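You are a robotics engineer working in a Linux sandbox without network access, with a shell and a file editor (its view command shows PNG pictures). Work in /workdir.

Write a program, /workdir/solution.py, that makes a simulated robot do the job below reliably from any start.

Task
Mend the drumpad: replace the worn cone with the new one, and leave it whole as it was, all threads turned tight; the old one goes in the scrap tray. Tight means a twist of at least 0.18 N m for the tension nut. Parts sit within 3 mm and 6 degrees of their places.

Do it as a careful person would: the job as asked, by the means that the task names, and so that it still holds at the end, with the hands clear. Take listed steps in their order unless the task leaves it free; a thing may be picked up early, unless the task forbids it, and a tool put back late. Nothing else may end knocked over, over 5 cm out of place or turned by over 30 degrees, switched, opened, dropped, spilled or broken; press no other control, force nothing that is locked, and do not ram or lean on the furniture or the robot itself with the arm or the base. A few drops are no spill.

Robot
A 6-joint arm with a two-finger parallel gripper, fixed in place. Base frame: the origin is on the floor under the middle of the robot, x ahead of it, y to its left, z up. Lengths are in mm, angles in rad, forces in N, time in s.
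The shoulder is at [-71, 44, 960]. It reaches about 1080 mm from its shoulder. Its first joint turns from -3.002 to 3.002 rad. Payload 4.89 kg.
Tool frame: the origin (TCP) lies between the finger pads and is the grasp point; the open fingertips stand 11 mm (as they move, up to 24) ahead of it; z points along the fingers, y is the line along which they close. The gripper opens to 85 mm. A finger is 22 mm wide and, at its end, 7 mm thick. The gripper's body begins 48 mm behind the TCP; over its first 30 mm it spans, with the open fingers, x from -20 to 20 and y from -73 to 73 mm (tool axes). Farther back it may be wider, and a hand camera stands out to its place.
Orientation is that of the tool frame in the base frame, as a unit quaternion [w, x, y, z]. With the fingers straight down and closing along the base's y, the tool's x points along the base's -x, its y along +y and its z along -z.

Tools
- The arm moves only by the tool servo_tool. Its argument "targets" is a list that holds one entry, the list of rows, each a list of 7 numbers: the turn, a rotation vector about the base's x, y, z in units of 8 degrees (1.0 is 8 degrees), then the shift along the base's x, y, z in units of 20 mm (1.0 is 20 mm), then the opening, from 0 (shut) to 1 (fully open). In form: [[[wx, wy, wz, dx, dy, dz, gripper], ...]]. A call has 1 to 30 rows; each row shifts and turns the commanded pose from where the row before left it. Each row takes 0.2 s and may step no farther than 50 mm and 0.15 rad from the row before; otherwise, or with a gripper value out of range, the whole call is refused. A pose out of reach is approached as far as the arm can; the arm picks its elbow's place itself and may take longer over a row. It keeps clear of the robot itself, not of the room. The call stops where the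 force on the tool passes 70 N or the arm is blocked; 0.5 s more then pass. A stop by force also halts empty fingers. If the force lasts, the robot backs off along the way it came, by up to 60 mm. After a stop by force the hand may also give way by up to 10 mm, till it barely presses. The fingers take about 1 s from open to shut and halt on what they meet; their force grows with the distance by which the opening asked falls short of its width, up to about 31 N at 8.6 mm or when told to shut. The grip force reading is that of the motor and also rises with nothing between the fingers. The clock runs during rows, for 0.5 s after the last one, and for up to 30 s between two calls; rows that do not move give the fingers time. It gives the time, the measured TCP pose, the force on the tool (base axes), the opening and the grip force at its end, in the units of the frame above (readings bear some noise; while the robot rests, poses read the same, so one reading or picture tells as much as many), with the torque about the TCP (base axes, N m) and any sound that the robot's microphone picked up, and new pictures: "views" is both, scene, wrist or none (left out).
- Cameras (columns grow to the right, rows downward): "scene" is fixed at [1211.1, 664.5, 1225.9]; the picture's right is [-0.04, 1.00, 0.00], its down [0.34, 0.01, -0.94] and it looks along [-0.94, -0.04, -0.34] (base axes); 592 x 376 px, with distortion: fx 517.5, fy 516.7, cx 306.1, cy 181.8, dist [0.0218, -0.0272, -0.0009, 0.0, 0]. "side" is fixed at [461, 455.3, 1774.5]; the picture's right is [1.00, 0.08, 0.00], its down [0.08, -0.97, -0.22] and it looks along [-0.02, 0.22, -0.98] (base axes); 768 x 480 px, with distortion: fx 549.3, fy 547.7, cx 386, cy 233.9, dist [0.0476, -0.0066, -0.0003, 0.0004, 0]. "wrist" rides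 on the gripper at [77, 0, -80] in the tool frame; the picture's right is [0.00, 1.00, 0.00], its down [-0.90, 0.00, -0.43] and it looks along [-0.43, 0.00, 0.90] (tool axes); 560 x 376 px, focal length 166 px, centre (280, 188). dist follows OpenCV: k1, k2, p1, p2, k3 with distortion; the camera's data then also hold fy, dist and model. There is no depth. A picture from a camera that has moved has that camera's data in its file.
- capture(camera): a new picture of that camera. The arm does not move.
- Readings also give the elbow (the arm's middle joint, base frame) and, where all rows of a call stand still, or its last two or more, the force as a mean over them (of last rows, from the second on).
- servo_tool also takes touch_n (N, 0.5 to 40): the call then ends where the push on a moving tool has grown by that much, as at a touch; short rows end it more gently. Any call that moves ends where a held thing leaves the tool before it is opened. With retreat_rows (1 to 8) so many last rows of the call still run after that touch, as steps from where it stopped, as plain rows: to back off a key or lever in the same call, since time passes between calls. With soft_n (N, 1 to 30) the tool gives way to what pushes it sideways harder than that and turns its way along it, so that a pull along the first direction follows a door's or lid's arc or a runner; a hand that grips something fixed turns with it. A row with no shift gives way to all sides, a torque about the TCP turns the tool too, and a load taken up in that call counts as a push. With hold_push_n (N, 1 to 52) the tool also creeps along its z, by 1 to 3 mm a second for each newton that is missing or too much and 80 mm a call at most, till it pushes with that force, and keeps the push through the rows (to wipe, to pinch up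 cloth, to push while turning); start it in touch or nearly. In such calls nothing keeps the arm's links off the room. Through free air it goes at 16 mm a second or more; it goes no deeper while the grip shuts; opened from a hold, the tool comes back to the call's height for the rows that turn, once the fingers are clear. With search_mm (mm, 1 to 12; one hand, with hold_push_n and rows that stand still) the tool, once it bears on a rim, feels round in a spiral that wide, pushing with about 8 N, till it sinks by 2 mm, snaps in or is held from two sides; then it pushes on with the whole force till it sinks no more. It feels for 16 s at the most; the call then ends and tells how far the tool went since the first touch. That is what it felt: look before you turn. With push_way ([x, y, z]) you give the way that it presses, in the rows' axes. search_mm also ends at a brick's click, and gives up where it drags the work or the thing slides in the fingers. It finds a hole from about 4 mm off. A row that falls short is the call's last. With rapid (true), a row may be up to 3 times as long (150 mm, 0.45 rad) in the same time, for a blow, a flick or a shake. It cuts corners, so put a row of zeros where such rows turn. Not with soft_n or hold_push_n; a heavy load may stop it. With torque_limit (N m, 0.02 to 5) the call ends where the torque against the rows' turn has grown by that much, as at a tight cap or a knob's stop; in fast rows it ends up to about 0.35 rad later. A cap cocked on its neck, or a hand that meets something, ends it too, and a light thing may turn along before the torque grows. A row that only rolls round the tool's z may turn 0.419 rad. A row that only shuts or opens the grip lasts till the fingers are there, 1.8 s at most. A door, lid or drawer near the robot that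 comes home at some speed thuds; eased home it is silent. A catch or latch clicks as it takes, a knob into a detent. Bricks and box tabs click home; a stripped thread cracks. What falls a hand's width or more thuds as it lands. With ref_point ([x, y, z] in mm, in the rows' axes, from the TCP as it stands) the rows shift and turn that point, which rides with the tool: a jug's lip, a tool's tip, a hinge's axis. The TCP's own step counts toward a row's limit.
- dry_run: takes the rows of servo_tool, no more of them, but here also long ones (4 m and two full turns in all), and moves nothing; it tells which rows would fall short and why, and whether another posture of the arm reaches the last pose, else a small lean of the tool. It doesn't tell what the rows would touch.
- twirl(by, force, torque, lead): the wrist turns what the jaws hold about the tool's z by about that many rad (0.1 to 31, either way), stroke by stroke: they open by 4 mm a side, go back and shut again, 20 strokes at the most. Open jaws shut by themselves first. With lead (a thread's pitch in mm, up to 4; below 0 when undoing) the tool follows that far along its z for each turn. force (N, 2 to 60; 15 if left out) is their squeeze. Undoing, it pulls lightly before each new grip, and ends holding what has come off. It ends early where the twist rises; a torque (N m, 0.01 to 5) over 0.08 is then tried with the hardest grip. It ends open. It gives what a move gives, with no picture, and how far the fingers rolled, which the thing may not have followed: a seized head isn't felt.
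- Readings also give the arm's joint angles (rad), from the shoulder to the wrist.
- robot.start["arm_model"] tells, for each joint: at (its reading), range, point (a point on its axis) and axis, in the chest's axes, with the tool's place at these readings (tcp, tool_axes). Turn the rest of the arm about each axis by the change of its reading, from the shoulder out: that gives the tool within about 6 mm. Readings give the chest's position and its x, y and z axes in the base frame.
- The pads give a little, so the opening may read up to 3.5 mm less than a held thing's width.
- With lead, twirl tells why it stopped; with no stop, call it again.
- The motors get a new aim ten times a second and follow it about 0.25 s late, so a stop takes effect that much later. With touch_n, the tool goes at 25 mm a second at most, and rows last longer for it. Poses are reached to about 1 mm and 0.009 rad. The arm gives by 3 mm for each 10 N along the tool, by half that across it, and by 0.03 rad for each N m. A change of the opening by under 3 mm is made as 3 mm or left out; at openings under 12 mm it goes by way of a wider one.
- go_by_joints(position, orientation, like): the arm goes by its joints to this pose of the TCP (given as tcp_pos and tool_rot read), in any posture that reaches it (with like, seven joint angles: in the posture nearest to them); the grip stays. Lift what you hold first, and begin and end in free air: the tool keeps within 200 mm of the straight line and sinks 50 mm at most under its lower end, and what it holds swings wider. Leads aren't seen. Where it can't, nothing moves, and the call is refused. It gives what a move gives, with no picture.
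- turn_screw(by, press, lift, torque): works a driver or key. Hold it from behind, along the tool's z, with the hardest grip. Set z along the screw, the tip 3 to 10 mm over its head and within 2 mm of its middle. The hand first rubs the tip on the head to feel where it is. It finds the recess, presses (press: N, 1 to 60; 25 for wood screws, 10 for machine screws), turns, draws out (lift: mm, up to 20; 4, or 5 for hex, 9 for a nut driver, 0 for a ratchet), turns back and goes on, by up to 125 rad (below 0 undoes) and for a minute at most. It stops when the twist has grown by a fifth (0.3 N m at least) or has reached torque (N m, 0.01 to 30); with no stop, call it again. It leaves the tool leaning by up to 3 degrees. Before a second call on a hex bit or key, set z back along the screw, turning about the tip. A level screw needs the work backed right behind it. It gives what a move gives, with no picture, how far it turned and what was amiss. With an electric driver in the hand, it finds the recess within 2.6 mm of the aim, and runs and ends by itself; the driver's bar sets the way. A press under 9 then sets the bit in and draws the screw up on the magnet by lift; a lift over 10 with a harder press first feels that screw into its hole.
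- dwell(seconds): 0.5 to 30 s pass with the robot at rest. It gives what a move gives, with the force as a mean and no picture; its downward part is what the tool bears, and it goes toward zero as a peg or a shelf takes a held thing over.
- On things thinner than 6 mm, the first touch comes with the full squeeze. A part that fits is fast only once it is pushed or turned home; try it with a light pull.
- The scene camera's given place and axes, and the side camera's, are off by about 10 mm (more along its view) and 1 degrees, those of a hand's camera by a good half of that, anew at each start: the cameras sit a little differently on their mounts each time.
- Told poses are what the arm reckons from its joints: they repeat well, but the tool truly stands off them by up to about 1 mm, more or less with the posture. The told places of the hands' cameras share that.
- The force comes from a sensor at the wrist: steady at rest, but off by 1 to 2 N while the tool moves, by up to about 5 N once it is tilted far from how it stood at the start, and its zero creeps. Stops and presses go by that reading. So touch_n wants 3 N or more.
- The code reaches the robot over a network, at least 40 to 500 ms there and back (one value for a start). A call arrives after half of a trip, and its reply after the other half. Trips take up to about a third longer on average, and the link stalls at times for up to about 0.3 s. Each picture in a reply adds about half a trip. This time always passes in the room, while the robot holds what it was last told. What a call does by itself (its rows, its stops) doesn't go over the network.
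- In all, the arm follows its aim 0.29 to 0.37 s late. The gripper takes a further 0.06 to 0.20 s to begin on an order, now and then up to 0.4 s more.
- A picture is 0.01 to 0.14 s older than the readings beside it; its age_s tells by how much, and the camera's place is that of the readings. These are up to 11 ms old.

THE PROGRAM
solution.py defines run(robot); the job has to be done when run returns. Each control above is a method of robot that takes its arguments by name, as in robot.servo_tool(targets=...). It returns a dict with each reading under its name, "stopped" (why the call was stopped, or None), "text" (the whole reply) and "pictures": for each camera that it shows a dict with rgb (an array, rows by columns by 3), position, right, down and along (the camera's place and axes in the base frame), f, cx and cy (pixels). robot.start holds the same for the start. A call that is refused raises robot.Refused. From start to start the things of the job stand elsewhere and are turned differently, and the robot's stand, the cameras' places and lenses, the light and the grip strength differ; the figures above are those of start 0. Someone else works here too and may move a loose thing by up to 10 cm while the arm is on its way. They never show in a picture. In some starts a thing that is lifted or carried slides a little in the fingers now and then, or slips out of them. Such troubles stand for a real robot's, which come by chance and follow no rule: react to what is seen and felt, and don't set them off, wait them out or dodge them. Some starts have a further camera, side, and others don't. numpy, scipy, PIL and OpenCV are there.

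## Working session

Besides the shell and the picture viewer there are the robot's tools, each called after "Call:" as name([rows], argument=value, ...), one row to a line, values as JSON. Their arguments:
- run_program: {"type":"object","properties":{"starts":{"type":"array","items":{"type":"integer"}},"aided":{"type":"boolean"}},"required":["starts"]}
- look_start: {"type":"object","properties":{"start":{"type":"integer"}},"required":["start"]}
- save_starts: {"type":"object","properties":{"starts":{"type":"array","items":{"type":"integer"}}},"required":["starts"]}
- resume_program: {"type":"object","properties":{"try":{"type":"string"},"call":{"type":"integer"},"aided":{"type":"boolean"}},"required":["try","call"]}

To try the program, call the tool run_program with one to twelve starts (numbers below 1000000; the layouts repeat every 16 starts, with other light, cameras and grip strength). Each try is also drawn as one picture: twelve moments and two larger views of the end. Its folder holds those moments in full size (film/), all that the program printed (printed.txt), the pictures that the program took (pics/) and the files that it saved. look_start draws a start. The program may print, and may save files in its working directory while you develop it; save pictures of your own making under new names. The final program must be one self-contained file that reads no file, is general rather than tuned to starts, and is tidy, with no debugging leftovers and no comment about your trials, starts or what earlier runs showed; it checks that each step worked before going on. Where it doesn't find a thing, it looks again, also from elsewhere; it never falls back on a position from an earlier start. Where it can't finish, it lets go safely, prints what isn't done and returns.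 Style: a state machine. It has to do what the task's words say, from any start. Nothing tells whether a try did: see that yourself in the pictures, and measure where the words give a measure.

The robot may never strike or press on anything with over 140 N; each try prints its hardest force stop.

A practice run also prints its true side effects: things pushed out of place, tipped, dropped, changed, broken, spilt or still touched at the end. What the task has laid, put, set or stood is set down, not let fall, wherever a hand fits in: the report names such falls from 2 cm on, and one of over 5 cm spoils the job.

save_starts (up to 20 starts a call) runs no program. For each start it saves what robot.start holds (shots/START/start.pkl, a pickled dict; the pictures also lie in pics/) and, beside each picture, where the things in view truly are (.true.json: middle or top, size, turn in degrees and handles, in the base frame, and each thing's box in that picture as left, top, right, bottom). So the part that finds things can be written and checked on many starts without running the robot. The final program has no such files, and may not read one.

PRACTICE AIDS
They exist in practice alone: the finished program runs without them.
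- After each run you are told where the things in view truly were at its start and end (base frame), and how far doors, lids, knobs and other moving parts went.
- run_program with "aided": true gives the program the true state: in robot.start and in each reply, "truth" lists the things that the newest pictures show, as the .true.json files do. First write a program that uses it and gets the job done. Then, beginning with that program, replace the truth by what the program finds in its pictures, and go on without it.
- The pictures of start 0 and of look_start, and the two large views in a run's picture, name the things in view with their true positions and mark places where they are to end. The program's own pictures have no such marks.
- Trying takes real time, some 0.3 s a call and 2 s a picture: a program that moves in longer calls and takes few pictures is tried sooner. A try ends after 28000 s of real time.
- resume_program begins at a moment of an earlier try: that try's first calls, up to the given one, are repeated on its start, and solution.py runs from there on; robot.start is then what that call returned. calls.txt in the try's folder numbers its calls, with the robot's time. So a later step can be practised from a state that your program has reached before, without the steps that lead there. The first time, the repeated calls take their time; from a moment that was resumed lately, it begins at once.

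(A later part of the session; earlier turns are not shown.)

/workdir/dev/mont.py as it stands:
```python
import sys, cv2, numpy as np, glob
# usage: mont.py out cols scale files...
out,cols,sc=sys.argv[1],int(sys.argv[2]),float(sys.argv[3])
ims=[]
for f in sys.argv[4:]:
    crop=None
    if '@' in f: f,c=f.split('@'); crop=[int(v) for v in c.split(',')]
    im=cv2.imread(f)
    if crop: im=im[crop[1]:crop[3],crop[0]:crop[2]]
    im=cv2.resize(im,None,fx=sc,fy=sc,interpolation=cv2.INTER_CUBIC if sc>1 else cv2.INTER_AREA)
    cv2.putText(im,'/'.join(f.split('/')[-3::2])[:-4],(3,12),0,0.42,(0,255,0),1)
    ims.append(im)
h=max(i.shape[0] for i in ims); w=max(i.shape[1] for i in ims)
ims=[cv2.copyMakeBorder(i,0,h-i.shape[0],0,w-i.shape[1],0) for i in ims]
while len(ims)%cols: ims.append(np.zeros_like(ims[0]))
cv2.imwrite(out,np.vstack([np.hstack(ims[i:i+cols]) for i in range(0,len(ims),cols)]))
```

Call:
run_program(starts=[5], aided=true)

```text
start 5: the program ran to its end; ended at 826 s after 59 calls; force stops 0; side effects: none; picture: runs/003_start5/film.png
truly, at the start (base frame, mm): new cone middle [105.0, 609.0, 758.0], turned 37.0 degrees; mesh head middle [294.0, 717.0, 800.0], turned 45.0 degrees; drum hoop middle [286.0, 725.0, 806.0], turned 45.0 degrees; tension nut middle [223.0, 788.0, 817.0], turned 45.0 degrees; tension nut middle [268.0, 620.0, 817.0], turned 45.0 degrees; tension nut middle [391.0, 743.0, 817.0], turned 45.0 degrees; scrap tray top [224.0, 548.0, 744.0], turned 139.0 degrees; scrap tray middle [224.0, 548.0, 755.0], turned 139.0 degrees; leaflet middle [96.0, 892.0, 873.0], turned 49.0 degrees
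truly, at the end (base frame, mm): new cone middle [105.0, 609.0, 758.0], turned 37.0 degrees; mesh head middle [294.0, 717.0, 800.0], turned 45.0 degrees; drum hoop middle [286.0, 725.0, 806.0], turned 45.0 degrees; tension nut middle [449.0, 647.0, 757.0], turned -135.0 degrees; tension nut middle [268.0, 620.0, 823.0], turned 20.0 degrees; tension nut middle [391.0, 743.0, 823.0], turned -126.0 degrees; scrap tray top [224.0, 548.0, 744.0], turned 139.0 degrees; scrap tray middle [224.0, 548.0, 755.0], turned 139.0 degrees; leaflet middle [96.0, 892.0, 873.0], turned 49.0 degrees
.03, 1.876, 1.58, -0.44] stop None
[{'name': 'tension nut', 'centre': [223.0, 788.0, 868.0], 'size': [26.0, 26.0, 35.0], 'yaw': -86.0, 'tilt': 0, 'foot_top_z': [851.0, 886.0]}, {'name': 'tension nut', 'centre': [268.0, 620.0, 823.0], 'size': [26.0, 26.0, 35.0], 'yaw': 20.0, 'tilt': 0, 'foot_top_z': [806.0, 841.0]}, {'name': 'tension nut', 'centre': [391.0, 743.0, 823.0], 'size': [26.0, 26.0, 35.0], 'yaw': -126.0, 'tilt': 0, 'foot_top_z': [806.0, 841.0]}]
down t 816.0 p [449.8, 647.0, 785.5] rv [-0.008  0.003 -2.358] F [-0.9, -0.2, -0.4] T [0.02, -0.17, 0.0] w 26.1 31.7 q [0.85, 0.841, 0.0, 1.311, 2.149, 1.567, 0.065] stop stopped in row 10: the force on the tool changed by as much as was asked; the commanded pose now lies on the row's line, as far along as the tool got
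[{'name': 'tension nut', 'centre': [450.0, 647.0, 758.0], 'size': [26.0, 26.0, 35.0], 'yaw': -135.0, 'tilt': 2, 'foot_top_z': [740.0, 776.0]}, {'name': 'tension nut', 'centre': [268.0, 620.0, 823.0], 'size': [26.0, 26.0, 35.0], 'yaw': 20.0, 'tilt': 0, 'foot_top_z': [806.0, 841.0]}, {'name': 'tension nut', 'centre': [391.0, 743.0, 823.0], 'size': [26.0, 26.0, 35.0], 'yaw': -126.0, 'tilt': 0, 'foot_top_z': [806.0, 841.0]}]
left t 819.1 p [449.5, 645.8, 900.2] rv [ 0.005 -0.003 -2.358] F [-0.6, -0.8, -1.3] T [0.1, -0.09, 0.0] w 50.8 0.1 q [0.85, 0.707, 0.0, 1.232, 1.941, 1.574, 0.066] stop None
[{'name': 'tension nut', 'centre': [449.0, 647.0, 757.0], 'size': [26.0, 26.0, 35.0], 'yaw': -135.0, 'tilt': 0, 'foot_top_z': [740.0, 775.0]}, {'name': 'tension nut', 'centre': [268.0, 620.0, 823.0], 'size': [26.0, 26.0, 35.0], 'yaw': 20.0, 'tilt': 0, 'foot_top_z': [806.0, 841.0]}, {'name': 'tension nut', 'centre': [391.0, 743.0, 823.0], 'size': [26.0, 26.0, 35.0], 'yaw': -126.0, 'tilt': 0, 'foot_top_z': [806.0, 841.0]}]
b t 821.1 p [315.1, 738.4, 929.4] rv [ 0.005 -0.005 -2.358] F [-0.8, -0.6, -0.1] T [0.08, -0.11, -0.01] w 85.3 0.1 q [1.068, 0.752, 0.0, 1.073, 1.826, 1.578, 0.284] stop None
c t 822.5 p [322.2, 745.5, 870.1] rv [-0.005  0.003 -2.349] F [-0.8, -0.5, -0.7] T [0.06, -0.13, 0.0] w 85.3 0.1 q [1.061, 0.824, 0.0, 1.103, 1.923, 1.567, 0.269] stop None
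c t 824.3 p [269.0, 620.9, 850.5] rv [-0.003  0.005 -2.358] F [-0.9, -0.5, -0.6] T [0.06, -0.11, 0.0] w 85.3 0.0 q [1.038, 0.552, 0.0, 1.644, 2.197, 1.566, 0.255] stop None
c t 825.5 p [294.3, 645.9, 849.5] rv [ 0.003 -0.003 -2.358] F [-0.8, -1.1, -0.6] T [0.13, -0.13, -0.01] w 85.3 0.1 q [1.028, 0.618, 0.0, 1.534, 2.154, 1.574, 0.243] stop None
```

```bash
cd /workdir; python3 - <<'E'
import re
for l in open('runs/003_start5/printed.txt'):
    l=l.rstrip()
    if l.startswith("[{'name"):
        print('   ',[(t['centre'],t['yaw'],t['tilt']) for t in eval(l)])
    elif re.match(r'(at|shut|tw|up|down|left) t',l): print(re.sub(r' q \[.*, (.*)\]',r' q6 \1',l))
    elif '|||' in l or 'stopped' in l: print('     ',l[:600])
E
sed -n 3,25p runs/003_start5/printed.txt | cut -c1-900
```

```text
at t 5.7 p [268.0, 620.2, 844.0] rv [-0.005 -0.003 -2.356] F [-0.6, 0.4, 0.9] T [-0.05, -0.06, 0.01] w 51.3 0.2 q6 0.255 stop None
shut t 7.4 p [268.6, 620.7, 844.5] rv [-0.     0.008 -2.354] F [-2.7, 1.3, 2.1] T [-0.07, 0.03, -0.04] w 26.1 31.8 q6 0.251 stop None
tw t 60.6 p [268.2, 620.5, 846.4] rv [-0.002  0.008  0.212] F [-0.5, 0.0, -0.2] T [0.0, -0.08, 0.0] w 38.9 0.1 q6 -2.316 stop None
       ||| : [[1.0, 0.0, 0.0], [0.0, 1.0, 0.0], [0.0, 0.0, 1.0]]
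      strokes: 5 {'stopped': None, 'clock': 60.6, 'tcp_pos': [268.2, 620.5, 846.4], 'tool_rot': [0.001, 0.994, 0.106, -0.004], 'wrist_force': [-0.5, 0.0, -0.2], 'mean force': [-0.63, 0.13, -0.3], 'wrist_torque': [0.0, -0.08, 0.0], 'width': 38.9, 'finger_force': 0.1, 'joint angles': [1.038, 0.559, 0.0, 1.642, 2.194, 1.566, -2.316], 'elbow': [167.8, 198.0, 1319.9], 'chest position': [0.0, -0.1, 960.1], 'chest axes': [[1.0, 0.0, 0.0], [0.0, 1.0, 0.0], [0.0, 0.0, 1.0]], 'fingers rolled': -12.008, 'strokes': 5}
    [([223.0, 788.0, 817.0], 45.0, 0), ([268.0, 620.0, 819.0], 12.0, 0), ([391.0, 743.0, 817.0], 45.0, 0)]
tw t 123.6 p [268.1, 620.6, 848.5] rv [-0.02   0.004 -0.36 ] F [-0.7, 0.3, -0.2] T [-0.03, -0.1, 0.0] w 38.9 0.1 q6 -1.74 stop None
       ||| : [[1.0, 0.0, 0.0], [0.0, 1.0, 0.0], [0.0, 0.0, 1.0]]
      strokes: 5 {'stopped': None, 'clock': 123.6, 'tcp_pos': [268.1, 620.6, 848.5], 'tool_rot': [0.01, 0.984, -0.179, -0.002], 'wrist_force': [-0.7, 0.3, -0.2], 'mean force': [-0.46, 0.54, -0.61], 'wrist_torque': [-0.03, -0.1, 0.0], 'width': 38.9, 'finger_force': 0.1, 'joint angles': [1.042, 0.562, 0.0, 1.627, 2.168, 1.574, -1.74], 'elbow': [168.1, 199.1, 1320.1], 'chest position': [0.0, -0.1, 960.1], 'chest axes': [[1.0, 0.0, 0.0], [0.0, 1.0, 0.0], [0.0, 0.0, 1.0]], 'fingers rolled': -12.008, 'strokes': 5}
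    [([223.0, 788.0, 817.0], 45.0, 0), ([268.0, 620.0, 821.0], -20.0, 0), ([391.0, 743.0, 817.0], 45.0, 0)]
tw t 187.3 p [268.0, 620.5, 850.9] rv [-0.015 -0.015 -0.916] F [-0.6, 0.5, 0.0] T [-0.07, -0.09, 0.01] w 38.9 0.0 q6 -1.178 stop None
       ||| : [[1.0, 0.0, 0.0], [0.0, 1.0, 0.0], [0.0, 0.0, 1.0]]
      strokes: 5 {'stopped': None, 'clock': 187.3, 'tcp_pos': [268.0, 620.5, 850.9], 'tool_rot': [0.007, 0.897, -0.442, 0.007], 'wrist_force': [-0.6, 0.5, 0.0], 'mean force': [-0.4, 0.62, -0.38], 'wrist_torque': [-0.07, -0.09, 0.01], 'width': 38.9, 'finger_force': 0.0, 'joint angles': [1.047, 0.557, 0.0, 1.632, 2.176, 1.587, -1.178], 'elbow': [166.0, 198.0, 1321.2], 'chest position': [0.0, -0.1, 960.1], 'chest axes': [[1.0, 0.0, 0.0], [0.0, 1.0, 0.0], [0.0, 0.0, 1.0]], 'fingers rolled': -12.008, 'strokes': 5}
    [([223.0, 788.0, 817.0], 45.0, 0), ([268.0, 620.0, 823.0], -53.0, 0), ([391.0, 743.0, 817.0], 45.0, 0)]
tw t 256.4 p [267.3, 621.3, 852.7] rv [-0.012 -0.01  -0.951] F [-0.4, 1.1, -0.1] T [-0.15, -0.06, 0.03] w 39.1 0.1 q6 -1.143 stop None
       ||| : [[1.0, 0.0, 0.0], [0.0, 1.0, 0.0], [0.0, 0.0, 1.0]]
      strokes: 7 {'stopped': None, 'clock': 256.4, 'tcp_pos': [267.3, 621.3, 852.7], 'tool_rot': [0.006, 0.889, -0.458, 0.005], 'wrist_force': [-0.4, 1.1, -0.1], 'mean force': [-0.41, 1.01, -0.07], 'wrist_torque': [-0.15, -0.06, 0.03], 'width': 39.1, 'finger_force': 0.1, 'joint angles': [1.047, 0.555, 0.0, 1.628, 2.171, 1.581, -1.143], 'elbow': [166.2, 197.0, 1321.1], 'chest position': [0.0, -0.1, 960.1], 'chest axes': [[1.0, 0.0, 0.0], [0.0, 1.0, 0.0], [0.0, 0.0, 1.0]], 'fingers rolled': -9.058, 'strokes': 7}
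    [([223.0, 788.0, 817.0], 45.0, 0), ([268.0, 620.0, 823.0], 20.0, 0), ([391.0, 743.0, 817.0], 45.0, 0)]
up t 258.2 p [267.4, 621.2, 892.6] rv [-0.012 -0.01  -0.951] F [-0.8, 0.7, -0.9] T [-0.11, -0.11, 0.01] w 0.0 24.9 q6 -1.143 stop None
    [([223.0, 788.0, 817.0], 45.0, 0), ([268.0, 620.0, 823.0], 20.0, 0), ([391.0, 743.0, 817.0], 45.0, 0)]
down t 266.3 p [364.8, 561.7, 770.7] rv [ 0.01   0.003 -2.354] F [-0.5, 0.7, 0.2] T [-0.1, -0.07, 0.03] w 0.0 24.1 q6 0.077 stop None
    [([223.0, 788.0, 817.0], 45.0, 0), ([268.0, 620.0, 823.0], 20.0, 0), ([391.0, 743.0, 817.0], 45.0, 0)]
left t 269.8 p [364.6, 561.4, 900.3] rv [-0.     0.003 -2.356] F [-0.7, 0.7, -0.3] T [-0.09, -0.1, -0.01] w 51.3 0.1 q6 0.075 stop None
    [([223.0, 788.0, 817.0], 45.0, 0), ([268.0, 620.0, 823.0], 20.0, 0), ([391.0, 743.0, 817.0], 45.0, 0)]
at t 274.1 p [390.9, 743.5, 844.6] rv [-0.005 -0.008 -2.364] F [-0.8, 0.4, -0.6] T [-0.07, -0.14, 0.01] w 51.3 0.1 q6 0.209 stop None
shut t 275.8 p [390.9, 743.5, 844.8] rv [-0.005 -0.008 -2.364] F [-1.0, 0.5, -0.3] T [0.03, 0.01, -0.01] w 26.1 31.7 q6 0.209 stop None
tw t 330.6 p [390.7, 743.1, 846.4] rv [-0.002 -0.004  0.212] F [-0.6, 0.6, -0.1] T [-0.07, -0.1, 0.01] w 38.9 0.0 q6 -2.367 stop None
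       ||| : [[1.0, 0.0, 0.0], [0.0, 1.0, 0.0], [0.0, 0.0, 1.0]]
      strokes: 5 {'stopped': None, 'clock': 330.6, 'tcp_pos': [390.7, 743.1, 846.4], 'tool_rot': [0.001, 0.994, 0.106, 0.002], 'wrist_force': [-0.6, 0.6, -0.1], 'mean force': [-0.57, 0.57, -0.11], 'wrist_torque': [-0.07, -0.1, 0.01], 'width': 38.9, 'finger_force': 0.0, 'joint angles': [0.988, 0.902, 0.0, 1.019, 1.923, 1.574, -2.367], 'elbow': [238.0, 281.8, 1223.0], 'chest position': [0.0, -0.1, 960.1], 'chest axes': [[1.0, 0.0, 0.0], [0.0, 1.0, 0.0], [0.0, 0.0, 1.0]], 'fingers rolled': -12.008, 'strokes': 5}
    [([223.0, 788.0, 817.0], 45.0, 0), ([268.0, 620.0, 823.0], 20.0, 0), ([391.0, 743.0, 819.0], 13.0, 0)]
tw t 393.8 p [390.3, 742.7, 850.1] rv [ 0.01   0.    -0.352] F [-0.7, 0.4, -0.2] T [-0.06, -0.11, 0.01] w 38.9 0.0 q6 -1.803 stop None
       ||| : [[1.0, 0.0, 0.0], [0.0, 1.0, 0.0], [0.0, 0.0, 1.0]]
      strokes: 5 {'stopped': None, 'clock': 393.8, 'tcp_pos': [390.3, 742.7, 850.1], 'tool_rot': [-0.005, 0.984, -0.175, 0.0], 'wrist_force': [-0.7, 0.4, -0.2], 'mean force': [-0.58, 0.45, -0.13], 'wrist_torque': [-0.06, -0.11, 0.01], 'width': 38.9, 'finger_force': 0.0, 'joint angles': [0.986, 0.894, 0.0, 1.03, 1.934, 1.567, -1.803], 'elbow': [237.0, 280.0, 1225.8], 'chest position': [0.0, -0.1, 960.1], 'chest axes': [[1.0, 0.0, 0.0], [0.0, 1.0, 0.0], [0.0, 0.0, 1.0]], 'fingers rolled': -12.008, 'strokes': 5}
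    [([223.0, 788.0, 817.0], 45.0, 0), ([268.0, 620.0, 823.0], 20.0, 0), ([391.0, 743.0, 821.0], -20.0, 0)]
tw t 456.7 p [390.5, 743.0, 852.4] rv [ 0.004  0.019 -0.916] F [-0.6, -0.2, -0.3] T [0.03, -0.1, -0.01] w 38.9 0.1 q6 -1.244 stop None
       ||| : [[1.0, 0.0, 0.0], [0.0, 1.0, 0.0], [0.0, 0.0, 1.0]]
      strokes: 5 {'stopped': None, 'clock': 456.7, 'tcp_pos': [390.5, 743.0, 852.4], 'tool_rot': [-0.002, 0.897, -0.442, -0.009], 'wrist_force': [-0.6, -0.2, -0.3], 'mean force': [-0.61, -0.18, -0.27], 'wrist_torque': [0.03, -0.1, -0.01], 'width': 38.9, 'finger_force': 0.1, 'joint angles': [0.981, 0.894, 0.0, 1.019, 1.916, 1.553, -1.244], 'elbow': [238.0, 278.9, 1225.9], 'chest position': [0.0, -0.1, 960.1], 'chest axes': [[1.0, 0.0, 0.0], [0.0, 1.0, 0.0], [0.0, 0.0, 1.0]], 'fingers rolled': -12.008, 'strokes': 5}
    [([223.0, 788.0, 817.0], 45.0, 0), ([268.0, 620.0, 823.0], 20.0, 0), ([391.0, 743.0, 823.0], -52.0, 0)]
tw t 541.0 p [391.0, 742.4, 855.0] rv [ 0.     0.023 -1.043] F [-0.9, 0.1, -0.3] T [-0.01, -0.13, 0.01] w 38.3 0.0 q6 -1.121 stop None
       ||| : [[1.0, 0.0, 0.0], [0.0, 1.0, 0.0], [0.0, 0.0, 1.0]]
      strokes: 8 {'stopped': None, 'clock': 541.0, 'tcp_pos': [391.0, 742.4, 855.0], 'tool_rot': [0.0, 0.867, -0.498, -0.011], 'wrist_force': [-0.9, 0.1, -0.3], 'mean force': [-0.68, 0.02, -0.23], 'wrist_torque': [-0.01, -0.13, 0.01], 'width': 38.3, 'finger_force': 0.0, 'joint angles': [0.979, 0.892, 0.0, 1.014, 1.906, 1.548, -1.121], 'elbow': [238.9, 279.1, 1227.2], 'chest position': [0.0, -0.1, 960.1], 'chest axes': [[1.0, 0.0, 0.0], [0.0, 1.0, 0.0], [0.0, 0.0, 1.0]], 'fingers rolled': -11.833, 'strokes': 8}
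    [([223.0, 788.0, 817.0], 45.0, 0), ([268.0, 620.0, 823.0], 20.0, 0), ([391.0, 743.0, 823.0], -126.0, 0)]
up t 542.7 p [390.8, 742.1, 895.6] rv [ 0.     0.023 -1.043] F [-0.4, -0.2, -0.9] T [0.02, -0.06, 0.0] w 0.0 25.6 q6 -1.121 stop None
    [([223.0, 788.0, 817.0], 45.0, 0), ([268.0, 620.0, 823.0], 20.0, 0), ([391.0, 743.0, 823.0], -126.0, 0)]
down t 550.6 p [406.1, 604.7, 770.3] rv [ 0.005 -0.003 -2.356] F [-0.4, -0.7, 0.8] T [0.1, -0.05, 0.02] w 0.0 25.8 q6 0.073 stop None
    [([223.0, 788.0, 817.0], 45.0, 0), ([268.0, 620.0, 823.0], 20.0, 0), ([391.0, 743.0, 823.0], -126.0, 0)]
left t 553.9 p [407.0, 602.9, 899.9] rv [-0.003  0.003 -2.356] F [-0.7, -0.5, -0.3] T [0.07, -0.09, 0.0] w 51.3 0.0 q6 0.068 stop None
    [([223.0, 788.0, 817.0], 45.0, 0), ([268.0, 620.0, 823.0], 20.0, 0), ([391.0, 743.0, 823.0], -126.0, 0)]
at t 558.6 p [222.2, 787.4, 843.5] rv [-0.008 -0.    -2.356] F [-0.5, 0.0, 0.3] T [0.0, -0.09, 0.01] w 51.3 0.1 q6 0.414 stop None
shut t 560.2 p [222.9, 787.2, 843.8] rv [-0.005 -0.003 -2.356] F [0.4, -0.5, 0.2] T [-0.02, -0.05, 0.02] w 26.1 31.2 q6 0.414 stop None
tw t 614.4 p [222.5, 787.4, 845.6] rv [-0.002 -0.008  0.21 ] F [-0.2, -1.0, -0.3] T [0.13, -0.05, 0.01] w 38.9 0.0 q6 -2.149 stop None
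       ||| : [[1.0, 0.0, 0.0], [0.0, 1.0, 0.0], [0.0, 0.0, 1.0]]
      strokes: 5 {'stopped': None, 'clock': 614.4, 'tcp_pos': [222.5, 787.4, 845.6], 'tool_rot': [0.001, 0.994, 0.105, 0.004], 'wrist_force': [-0.2, -1.0, -0.3], 'mean force': [-0.22, -0.98, -0.4], 'wrist_torque': [0.13, -0.05, 0.01], 'width': 38.9, 'finger_force': 0.0, 'joint angles': [1.203, 0.881, 0.0, 1.061, 1.943, 1.578, -2.149], 'elbow': [172.0, 309.0, 1230.1], 'chest position': [0.0, -0.1, 960.1], 'chest axes': [[1.0, 0.0, 0.0], [0.0, 1.0, 0.0], [0.0, 0.0, 1.0]], 'fingers rolled': -12.008, 'strokes': 5}
    [([223.0, 788.0, 819.0], 12.0, 0), ([268.0, 620.0, 823.0], 20.0, 0), ([391.0, 743.0, 823.0], -126.0, 0)]
tw t 678.5 p [223.8, 787.5, 847.0] rv [ 0.002 -0.008 -0.35 ] F [-0.8, -1.2, -0.4] T [0.17, -0.12, 0.01] w 38.9 0.1 q6 -1.592 stop None
       ||| : [[1.0, 0.0, 0.0], [0.0, 1.0, 0.0], [0.0, 0.0, 1.0]]
      strokes: 5 {'stopped': None, 'clock': 678.5, 'tcp_pos': [223.8, 787.5, 847.0], 'tool_rot': [-0.001, 0.985, -0.174, 0.004], 'wrist_force': [-0.8, -1.2, -0.4], 'mean force': [-0.9, -1.25, -0.45], 'wrist_torque': [0.17, -0.12, 0.01], 'width': 38.9, 'finger_force': 0.1, 'joint angles': [1.201, 0.878, 0.0, 1.065, 1.946, 1.578, -1.592], 'elbow': [172.1, 308.1, 1231.0], 'chest position': [0.0, -0.1, 960.1], 'chest axes': [[1.0, 0.0, 0.0], [0.0, 1.0, 0.0], [0.0, 0.0, 1.0]], 'fingers rolled': -12.008, 'strokes': 5}
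    [([223.0, 788.0, 821.0], -20.0, 0), ([268.0, 620.0, 823.0], 20.0, 0), ([391.0, 743.0, 823.0], -126.0, 0)]
tw t 742.8 p [222.7, 787.7, 848.9] rv [ 0.004 -0.002 -0.926] F [-0.7, -1.0, -0.4] T [0.13, -0.1, -0.01] w 38.9 0.0 q6 -1.016 stop None
       ||| : [[1.0, 0.0, 0.0], [0.0, 1.0, 0.0], [0.0, 0.0, 1.0]]
      strokes: 5 {'stopped': None, 'clock': 742.8, 'tcp_pos': [222.7, 787.7, 848.9], 'tool_rot': [-0.002, 0.895, -0.447, 0.001], 'wrist_force': [-0.7, -1.0, -0.4], 'mean force': [-0.68, -1.0, -0.36], 'wrist_torque': [0.13, -0.1, -0.01], 'width': 38.9, 'finger_force': 0.0, 'joint angles': [1.201, 0.876, 0.0, 1.063, 1.944, 1.573, -1.016], 'elbow': [172.1, 307.1, 1232.2], 'chest position': [0.0, -0.1, 960.1], 'chest axes': [[1.0, 0.0, 0.0], [0.0, 1.0, 0.0], [0.0, 0.0, 1.0]], 'fingers rolled': -12.008, 'strokes': 5}
    [([223.0, 788.0, 823.0], -53.0, 0), ([268.0, 620.0, 823.0], 20.0, 0), ([391.0, 743.0, 823.0], -126.0, 0)]
tw t 807.6 p [222.7, 787.8, 855.8] rv [ 0.022 -0.002 -1.499] F [-0.6, -0.8, -1.4] T [0.1, -0.1, -0.02] w 26.1 31.7 q6 -0.44 stop it has come off its thread and is still held
       ||| : [[1.0, 0.0, 0.0], [0.0, 1.0, 0.0], [0.0, 0.0, 1.0]]
      stopped: it has come off its thread and is still held {'stopped': 'it has come off its thread and is still held', 'clock': 807.6, 'tcp_pos': [222.7, 787.8, 855.8], 'tool_rot': [-0.01, 0.732, -0.681, 0.001], 'wrist_force': [-0.6, -0.8, -1.4], 'wrist_torque': [0.1, -0.1, -0.02], 'width': 26.1, 'finger_force': 31.7, 'joint angles': [1.203, 0.864, 0.0, 1.073, 1.955, 1.58, -0.44], 'elbow': [169.8, 303.9, 1235.9], 'chest position': [0.0, -0.1, 960.1], 'chest axes': [[1.0, 0.0, 0.0], [0.0, 1.0, 0.0], [0.0, 0.0, 1.0]], 'fingers rolled': -12.008, 'strokes': 6}
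    [([223.0, 788.0, 828.0], -86.0, 0), ([268.0, 620.0, 823.0], 20.0, 0), ([391.0, 743.0, 823.0], -126.0, 0)]
up t 809.3 p [222.8, 787.9, 895.9] rv [ 0.022 -0.002 -1.499] F [-0.9, -0.4, -2.0] T [0.07, -0.12, -0.02] w 26.1 31.7 q6 -0.44 stop None
    [([223.0, 788.0, 868.0], -86.0, 0), ([268.0, 620.0, 823.0], 20.0, 0), ([391.0, 743.0, 823.0], -126.0, 0)]
down t 816.0 p [449.8, 647.0, 785.5] rv [-0.008  0.003 -2.358] F [-0.9, -0.2, -0.4] T [0.02, -0.17, 0.0] w 26.1 31.7 q6 0.065 stop stopped in row 10: the force on the tool changed by as much as was asked; the commanded pose now lies on the row's line, as far along as the tool got
    [([450.0, 647.0, 758.0], -135.0, 2), ([268.0, 620.0, 823.0], 20.0, 0), ([391.0, 743.0, 823.0], -126.0, 0)]
left t 819.1 p [449.5, 645.8, 900.2] rv [ 0.005 -0.003 -2.358] F [-0.6, -0.8, -1.3] T [0.1, -0.09, 0.0] w 50.8 0.1 q6 0.066 stop None
    [([449.0, 647.0, 757.0], -135.0, 0), ([268.0, 620.0, 823.0], 20.0, 0), ([391.0, 743.0, 823.0], -126.0, 0)]
tw t 60.6 p [268.2, 620.5, 846.4] rv [-0.002  0.008  0.212] F [-0.5, 0.0, -0.2] T [0.0, -0.08, 0.0] w 38.9 0.1 q [1.038, 0.559, 0.0, 1.642, 2.194, 1.566, -2.316] stop None
846.4]
tool_rot: [0.001, 0.994, 0.106, -0.004]
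wrist_force: [-0.5, 0.0, -0.2]
mean force: [-0.63, 0.13, -0.3]
wrist_torque: [0.0, -0.08, 0.0]
width: 38.9
finger_force: 0.1
joint angles: [1.038, 0.559, 0.0, 1.642, 2.194, 1.566, -2.316]
elbow: [167.8, 198.0, 1319.9]
chest position: [0.0, -0.1, 960.1]
 ||| : [[1.0, 0.0, 0.0], [0.0, 1.0, 0.0], [0.0, 0.0, 1.0]]
fingers rolled: -12.008
strokes: 5 {'stopped': None, 'clock': 60.6, 'tcp_pos': [268.2, 620.5, 846.4], 'tool_rot': [0.001, 0.994, 0.106, -0.004], 'wrist_force': [-0.5, 0.0, -0.2], 'mean force': [-0.63, 0.13, -0.3], 'wrist_torque': [0.0, -0.08, 0.0], 'width': 38.9, 'finger_force': 0.1, 'joint angles': [1.038, 0.559, 0.0, 1.642, 2.194, 1.566, -2.316], 'elbow': [167.8, 198.0, 1319.9], 'chest position': [0.0, -0.1, 960.1], 'chest axes': [[1.0, 0.0, 0.0], [0.0, 1.0, 0.0], [0.0, 0.0, 1.0]], 'fingers rolled': -12.008, 'strokes': 5}
[{'name': 'tension nut', 'centre': [223.0, 788.0, 817.0], 'size': [26.0, 26.0, 35.0], 'yaw': 45.0, 'tilt': 0, 'foot_top_z': [800.0, 835.0]}, {'name': 'tension nut', 'centre': [268.0, 620.0, 819.0], 'size': [26.0, 26.0, 35.0], 'yaw': 12.0, 'tilt': 0, 'foot_top_z': [802.0, 837.0]}, {'name': 'tension nut', 'centre': [391.0, 743.0, 817.0], 'size': [26.0, 26.0, 35.0], 'yaw': 45.0, 'tilt': 0, 'foot_top_z': [800.0, 835.0]}]
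tw t 123.6 p [268.1, 620.6, 848.5] rv [-0.02   0.004 -0.36 ] F [-0.7, 0.3, -0.2] T [-0.03, -0.1, 0.0] w 38.9 0.1 q [1.042, 0.562, 0.0, 1.627, 2.168, 1.574, -1.74] stop None
48.5]
tool_rot: [0.01, 0.984, -0.179, -0.002]
wrist_force: [-0.7, 0.3, -0.2]
mean force: [-0.46, 0.54, -0.61]
wrist_torque: [-0.03, -0.1, 0.0]
width: 38.9
finger_force: 0.1
```

```bash
cd /workdir; P=runs/003_start5/pics; ls $P | grep png | tail -8; F=($(ls $P/*wrist.png | tail -7)); python3 dev/mont.py v/a.png 3 3 ${F[0]}@180,150,380,330 ${F[1]}@180,150,380,330 ${F[2]}@180,150,380,330 ${F[3]}@260,70,460,250 ${F[4]}@290,70,490,250  ${F[6]}@280,130,480,310
```

```text
063_wrist.png
064_wrist.png
067_wrist.png
069_wrist.png
070_wrist.png
071_wrist.png
072_wrist.png
073_wrist.png
```

View /workdir/v/a.png

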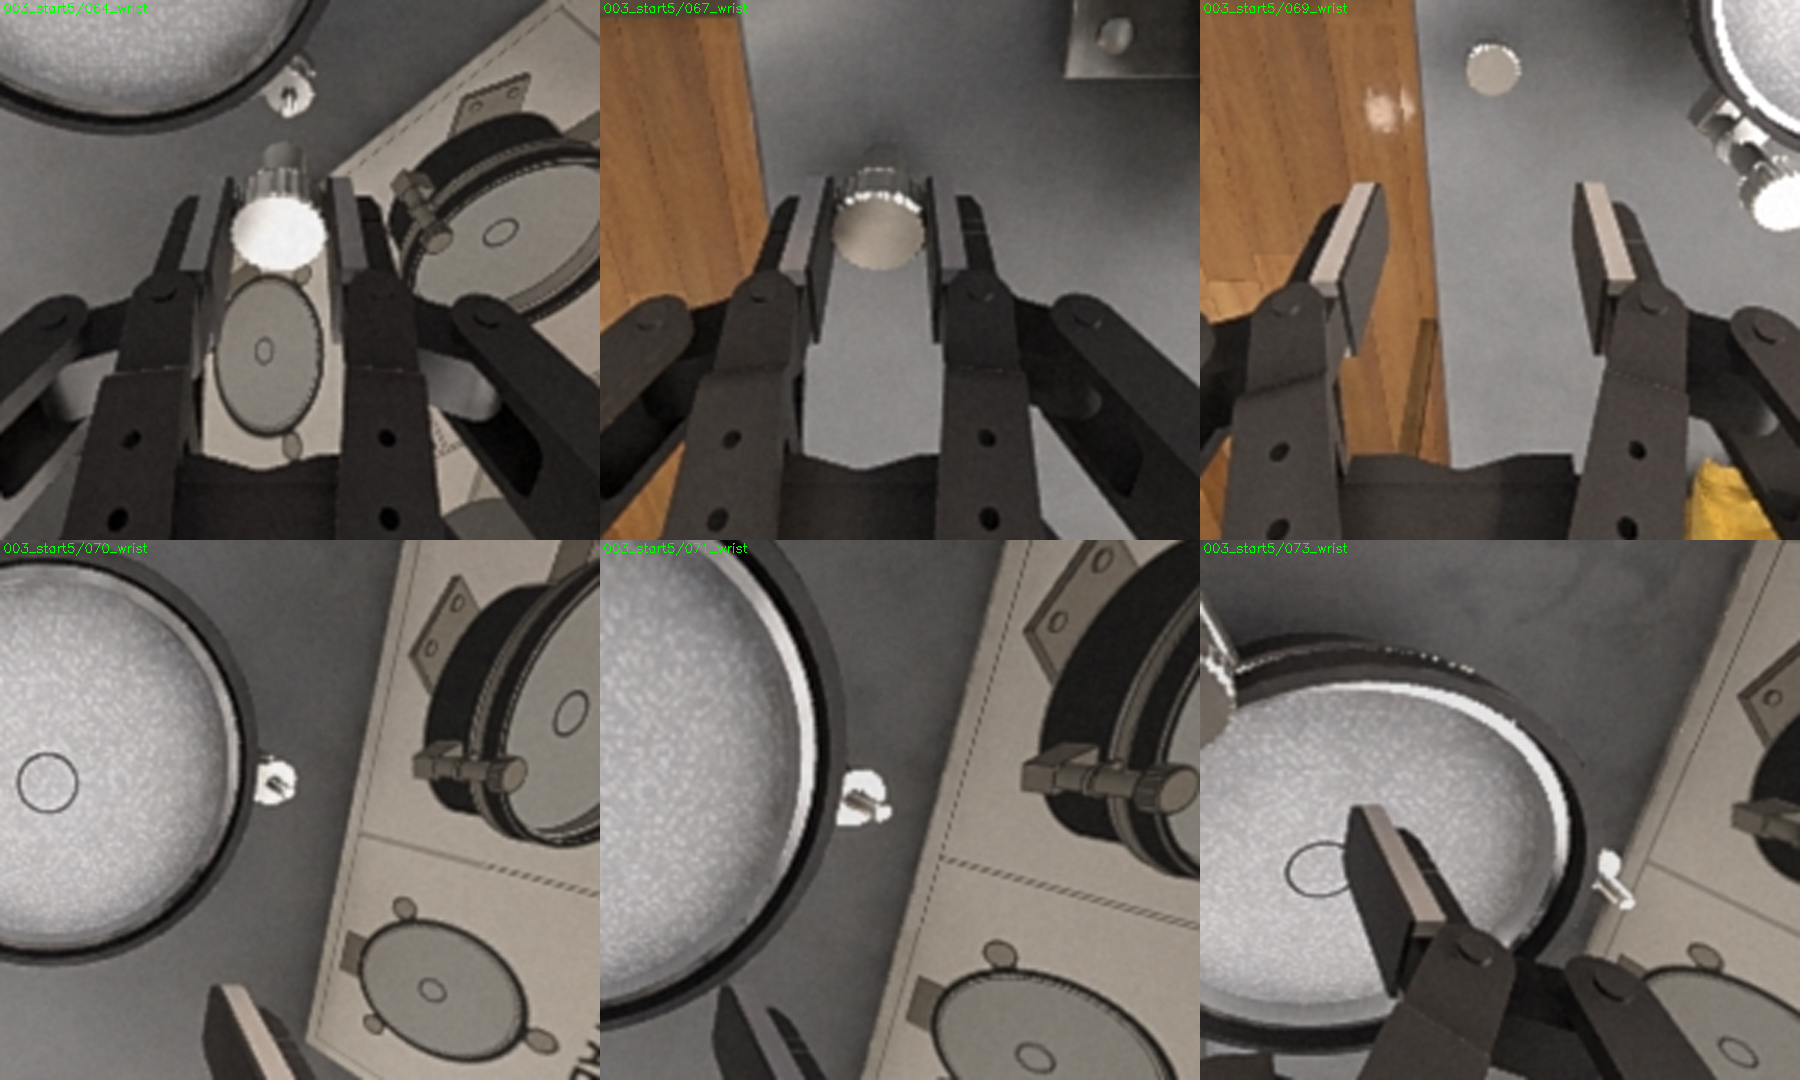

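```bash
cd /workdir; cat > dev/lib.py <<'E'
import numpy as np, cv2, pickle
from scipy.spatial.transform import Rotation as Rot
np.set_printoptions(suppress=True,precision=3,linewidth=200)
def quat_R(q): return Rot.from_quat([q[1],q[2],q[3],q[0]]).as_matrix()
def Rz(a): return Rot.from_rotvec([0,0,a]).as_matrix()
def down(psi, lean=0.0, lean_dir=0.0):
    R=Rz(psi)@np.diag([1.,-1,-1])
    ax=np.array([np.sin(lean_dir),-np.cos(lean_dir),0])
    return Rot.from_rotvec(ax*lean).as_matrix()@R
class Arm:
    def __init__(s,robot):
        s.r=robot; s.take(robot.start); s.g=min(1,s.last['width']/85); s.sync()
    def sync(s): s.p=s.mp.copy(); s.R=s.mR.copy()
    def take(s,o):
        s.last=o; s.mp=np.array(o['tcp_pos'],float); s.mR=quat_R(o['tool_rot']); s.q=o['joint angles']; s.F=np.array(o['wrist_force']); s.T=np.array(o['wrist_torque']); return o
    def show(s,tag):
        o=s.last
        print(tag,'t',o['clock'],'p',o['tcp_pos'],'e',np.round(s.mp-s.p,1),np.round(1000*Rot.from_matrix(s.mR@s.R.T).as_rotvec()),'F',o['wrist_force'],'T',o['wrist_torque'],'w',o['width'],o['finger_force'],'q6',o['joint angles'][-1],(o['stopped'] or '')[:70], o.get('sound',''))
    def rows(s,p=None,R=None,g=None,step=30,astep=0.14,still=0,n=None):
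        p=s.p if p is None else np.array(p,float); R=s.R if R is None else R
        if g is not None: s.g=g
        d=p-s.p; w=Rot.from_matrix(R@s.R.T).as_rotvec()
        n=n or max(1,int(np.ceil(max(np.linalg.norm(d)/step,np.linalg.norm(w)/astep))))
        return [list(w/n/np.radians(8))+list(d/n/20)+[s.g]]*n+[[0]*6+[s.g]]*still
    def send(s,rows,**k):
        rows=[[float(v) for v in r] for r in rows]
        while len(rows)>30:
            s.send(rows[:30]); rows=rows[30:]
        o=s.take(s.r.servo_tool(targets=[rows],**k))
        for r in rows:
            s.p=s.p+np.array(r[3:6])*20; s.R=Rot.from_rotvec(np.array(r[:3])*np.radians(8)).as_matrix()@s.R
        if o['stopped']:
            d=np.array(rows[0][3:6]); w=np.array(rows[0][:3])
            if np.linalg.norm(w)>0.01:
                w=w/np.linalg.norm(w); s.R=Rot.from_rotvec(w*(w@Rot.from_matrix(s.mR@s.R.T).as_rotvec())).as_matrix()@s.R
            if np.linalg.norm(d)>0:
                d=d/np.linalg.norm(d); s.p=s.p+d*(d@(s.mp-s.p))
        return o
    def move(s,p=None,R=None,g=None,step=30,astep=0.14,still=0,n=None,**k):
        return s.send(s.rows(p,R,g,step,astep,still,n),**k)
    def grip(s,g,still=1,**k):
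        s.g=g; return s.send([[0]*6+[g]]*still,**k)
    def roll(s,by,rate=0.41,dz=0,**k):
        n=int(np.ceil(abs(by)/rate)); z=s.R[:,2]
        return s.send([list(z*by/n/np.radians(8))+[0,0,dz/n/20,s.g]]*n,**k)
    def snap(s,cam='wrist'):
        return s.r.capture(camera=cam)
def things(o,name): return [t for t in o['truth'] if t['name']==name]
def tr(o,name): return [(t['centre'],t['yaw'],t['tilt']) for t in o['truth'] if t['name']==name and 'centre' in t]
E
cat > dev/e3.py <<'E'
def run(robot):
    a=Arm(robot)
    o=robot.start
    h=things(o,'mesh head')[0]; c=np.array(h['centre']); yaw=np.radians(h['yaw'])
    D=Rz(yaw)
    W=lambda x,y,z: np.array([c[0],c[1],0])+D@np.array([x,y,z])
    nuts=[(-86.6,-50),(86.6,-50),(0,100)]
    parks=[(-60,-160),(0,-160),(60,-160)]
    R=down(yaw+np.pi)
    a.move(W(-100,-50,1000),R,g=0.6); a.show('m')
    a.move(W(-100,-50,900),R); a.show('m')
    for i in range(3): a.grip(0.6); a.show('still')
    for i in range(8): a.move(a.p+[0.25,0,0]); a.show('x')
    for i in range(8): a.move(a.p+[0,0,-0.25]); a.show('z')
    for i in range(4): 
        a.move(a.p+[0,20,0]); a.show('y')
        a.move(a.p+[0,-20,0],still=i); a.show('y-')
    for i,((x,y),(px,py)) in enumerate(zip(nuts,parks)):
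        a.move(W(x,y,900),R,g=0.45); a.show('above')
        a.roll(2.9-a.q[-1]); a.show('rolled')
        a.move(W(x,y,844)); a.show('at')
        a.grip(0); a.show('shut')
        if i==0:
            for k in range(6): a.roll(-0.05); a.show('creep')
        for k in range(8):
            a.roll(-2.9-a.q[-1]); a.show('turned')
            if k>=5:
                z=a.p[2]
                a.move(a.p+[0,0,6],step=1,touch_n=4,views='wrist'); a.show('pull'); print(tr(a.last,'tension nut'))
                if not a.last['stopped']: break
                a.move([a.p[0],a.p[1],z])
            a.grip(0.45); a.show('open')
            try: a.roll(2.9-a.q[-1],dz=0.92)
            except robot.Refused as e:
                print(e); a.roll(2.9-a.q[-1],dz=0.92,rapid=True)
            a.show('back')
            a.grip(0); a.show('shut')
        a.move(a.p+[0,0,40],step=10); a.show('up')
        a.roll(-a.q[-1])
        a.move(W(px,py,880),R)
        a.move(W(px,py,800),R)
        a.move(W(px,py,770),R,step=1,touch_n=3); a.show('down')
        a.grip(0.6)
        a.move(W(px,py,900),R,views='wrist'); a.show('left'); print(tr(a.last,'tension nut'))
    a.move(W(30,0,930),R,g=1,views='wrist'); a.show('b')
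E
cat dev/lib.py dev/e3.py > solution.py
```

```text
(no output)
```

Call:
run_program(starts=[5], aided=true)

```text
start 5: the program ran to its end; ended at 324 s after 155 calls; force stops 0; side effects: none; picture: runs/004_start5/film.png
truly, at the start (base frame, mm): new cone middle [105.0, 609.0, 758.0], turned 37.0 degrees; mesh head middle [294.0, 717.0, 800.0], turned 45.0 degrees; drum hoop middle [286.0, 725.0, 806.0], turned 45.0 degrees; tension nut middle [223.0, 788.0, 817.0], turned 45.0 degrees; tension nut middle [268.0, 620.0, 817.0], turned 45.0 degrees; tension nut middle [391.0, 743.0, 817.0], turned 45.0 degrees; scrap tray top [224.0, 548.0, 744.0], turned 139.0 degrees; scrap tray middle [224.0, 548.0, 755.0], turned 139.0 degrees; leaflet middle [96.0, 892.0, 873.0], turned 49.0 degrees
truly, at the end (base frame, mm): new cone middle [105.0, 609.0, 758.0], turned 37.0 degrees; mesh head middle [294.0, 717.0, 800.0], turned 45.0 degrees; drum hoop middle [286.0, 725.0, 806.0], turned 45.0 degrees; tension nut middle [462.0, 634.0, 757.0], turned 24.0 degrees; tension nut middle [366.0, 562.0, 757.0], turned 31.0 degrees; tension nut middle [407.0, 605.0, 757.0], turned 33.0 degrees; scrap tray top [224.0, 548.0, 744.0], turned 139.0 degrees; scrap tray middle [224.0, 548.0, 755.0], turned 139.0 degrees; leaflet middle [96.0, 892.0, 873.0], turned 49.0 degrees
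0.02] w 26.1 31.6 q6 2.904  
turned t 280.3 p [222.9, 787.4, 850.5] e [-0.4 -0.3  2.8] [-1.  2.  5.] F [-0.5, 0.3, 1.9] T [-0.11, -0.07, -0.01] w 26.1 32.2 q6 -2.906  
open t 281.6 p [223.0, 787.7, 849.2] e [-0.3 -0.   1.5] [-1.  2. -2.] F [-0.4, 0.3, -0.2] T [-0.03, -0.07, 0.02] w 38.9 0.0 q6 -2.899  
back t 285.5 p [223.7, 787.7, 851.0] e [ 0.4 -0.   2.4] [-3.  0. -0.] F [-0.2, 0.2, 0.0] T [-0.03, -0.05, 0.01] w 38.9 0.1 q6 2.899  
shut t 286.8 p [223.2, 787.7, 851.0] e [-0.1 -0.   2.4] [-4.  2. -0.] F [-2.1, 0.6, 0.3] T [-0.03, 0.02, 0.01] w 25.5 31.6 q6 2.899  
turned t 290.7 p [223.0, 787.6, 852.1] e [-0.3 -0.1  3.5] [-4.  3.  4.] F [0.1, 0.0, 2.7] T [-0.03, 0.0, -0.02] w 25.5 32.1 q6 -2.904  
pull t 292.3 p [223.0, 787.6, 852.1] e [-0.3 -0.1  0. ] [-3.  1.  1.] F [-0.1, 0.0, -0.8] T [-0.05, -0.03, 0.03] w 25.5 31.3 q6 -2.901 stopped in row 5: the force on the tool changed by as much as was aske 
[([223.0, 788.0, 823.0], -119.0, 0), ([366.0, 562.0, 757.0], 31.0, 0), ([407.0, 605.0, 757.0], 33.0, 0)]
open t 295.1 p [223.0, 787.6, 852.1] e [-0.3 -0.1  3.5] [-3.  1.  1.] F [0.2, 0.3, 0.1] T [-0.04, 0.0, 0.0] w 38.3 0.1 q6 -2.901  
back t 298.8 p [223.6, 787.6, 850.3] e [ 0.3 -0.1  0.8] [ 0.  3. -6.] F [-0.8, 0.5, -0.3] T [-0.07, -0.12, 0.0] w 38.3 0.1 q6 2.906  
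shut t 300.4 p [223.2, 787.6, 850.5] e [-0.1 -0.1  1. ] [ 0.  3. -1.] F [-1.9, 0.6, 0.4] T [-0.04, -0.04, -0.01] w 25.5 32.4 q6 2.902  
turned t 304.1 p [223.3, 787.9, 851.0] e [0.  0.2 1.5] [0. 0. 2.] F [-0.7, 0.5, 2.6] T [-0.07, -0.08, 0.01] w 25.5 31.8 q6 -2.902  
pull t 306.0 p [223.0, 787.5, 856.6] e [-0.3 -0.2  1.1] [ 0.  0. -3.] F [-1.1, 0.7, -1.3] T [-0.11, -0.16, 0.01] w 25.5 32.0 q6 -2.899  
[([223.0, 788.0, 829.0], -146.0, 0), ([366.0, 562.0, 757.0], 31.0, 0), ([407.0, 605.0, 757.0], 33.0, 0)]
up t 307.6 p [223.1, 787.6, 896.0] e [-0.2 -0.1  0.5] [ 0.  0. -3.] F [-0.2, 1.0, -0.9] T [-0.14, -0.04, 0.02] w 25.5 31.8 q6 -2.899  
down t 318.3 p [449.9, 646.4, 785.2] e [0.3 0.1 0. ] [-3. -3. -1.] F [-0.6, 0.1, 0.8] T [-0.08, -0.08, 0.01] w 25.5 31.5 q6 0.068 stopped in row 19: the force on the tool changed by as much as was ask 
left t 321.4 p [449.6, 646.3, 899.9] e [ 0.   0.  -0.1] [-1. -3. -1.] F [-0.4, 0.5, -0.2] T [-0.06, -0.05, 0.02] w 51.3 0.0 q6 0.068  
[([462.0, 634.0, 757.0], 24.0, 0), ([366.0, 562.0, 757.0], 31.0, 0), ([407.0, 605.0, 757.0], 33.0, 0)]
b t 323.4 p [314.5, 738.3, 929.4] e [-0.7  0.1 -0.6] [-3. -3. -1.] F [-0.7, 0.6, 0.2] T [-0.06, -0.09, 0.0] w 85.3 0.2 q6 0.284
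```

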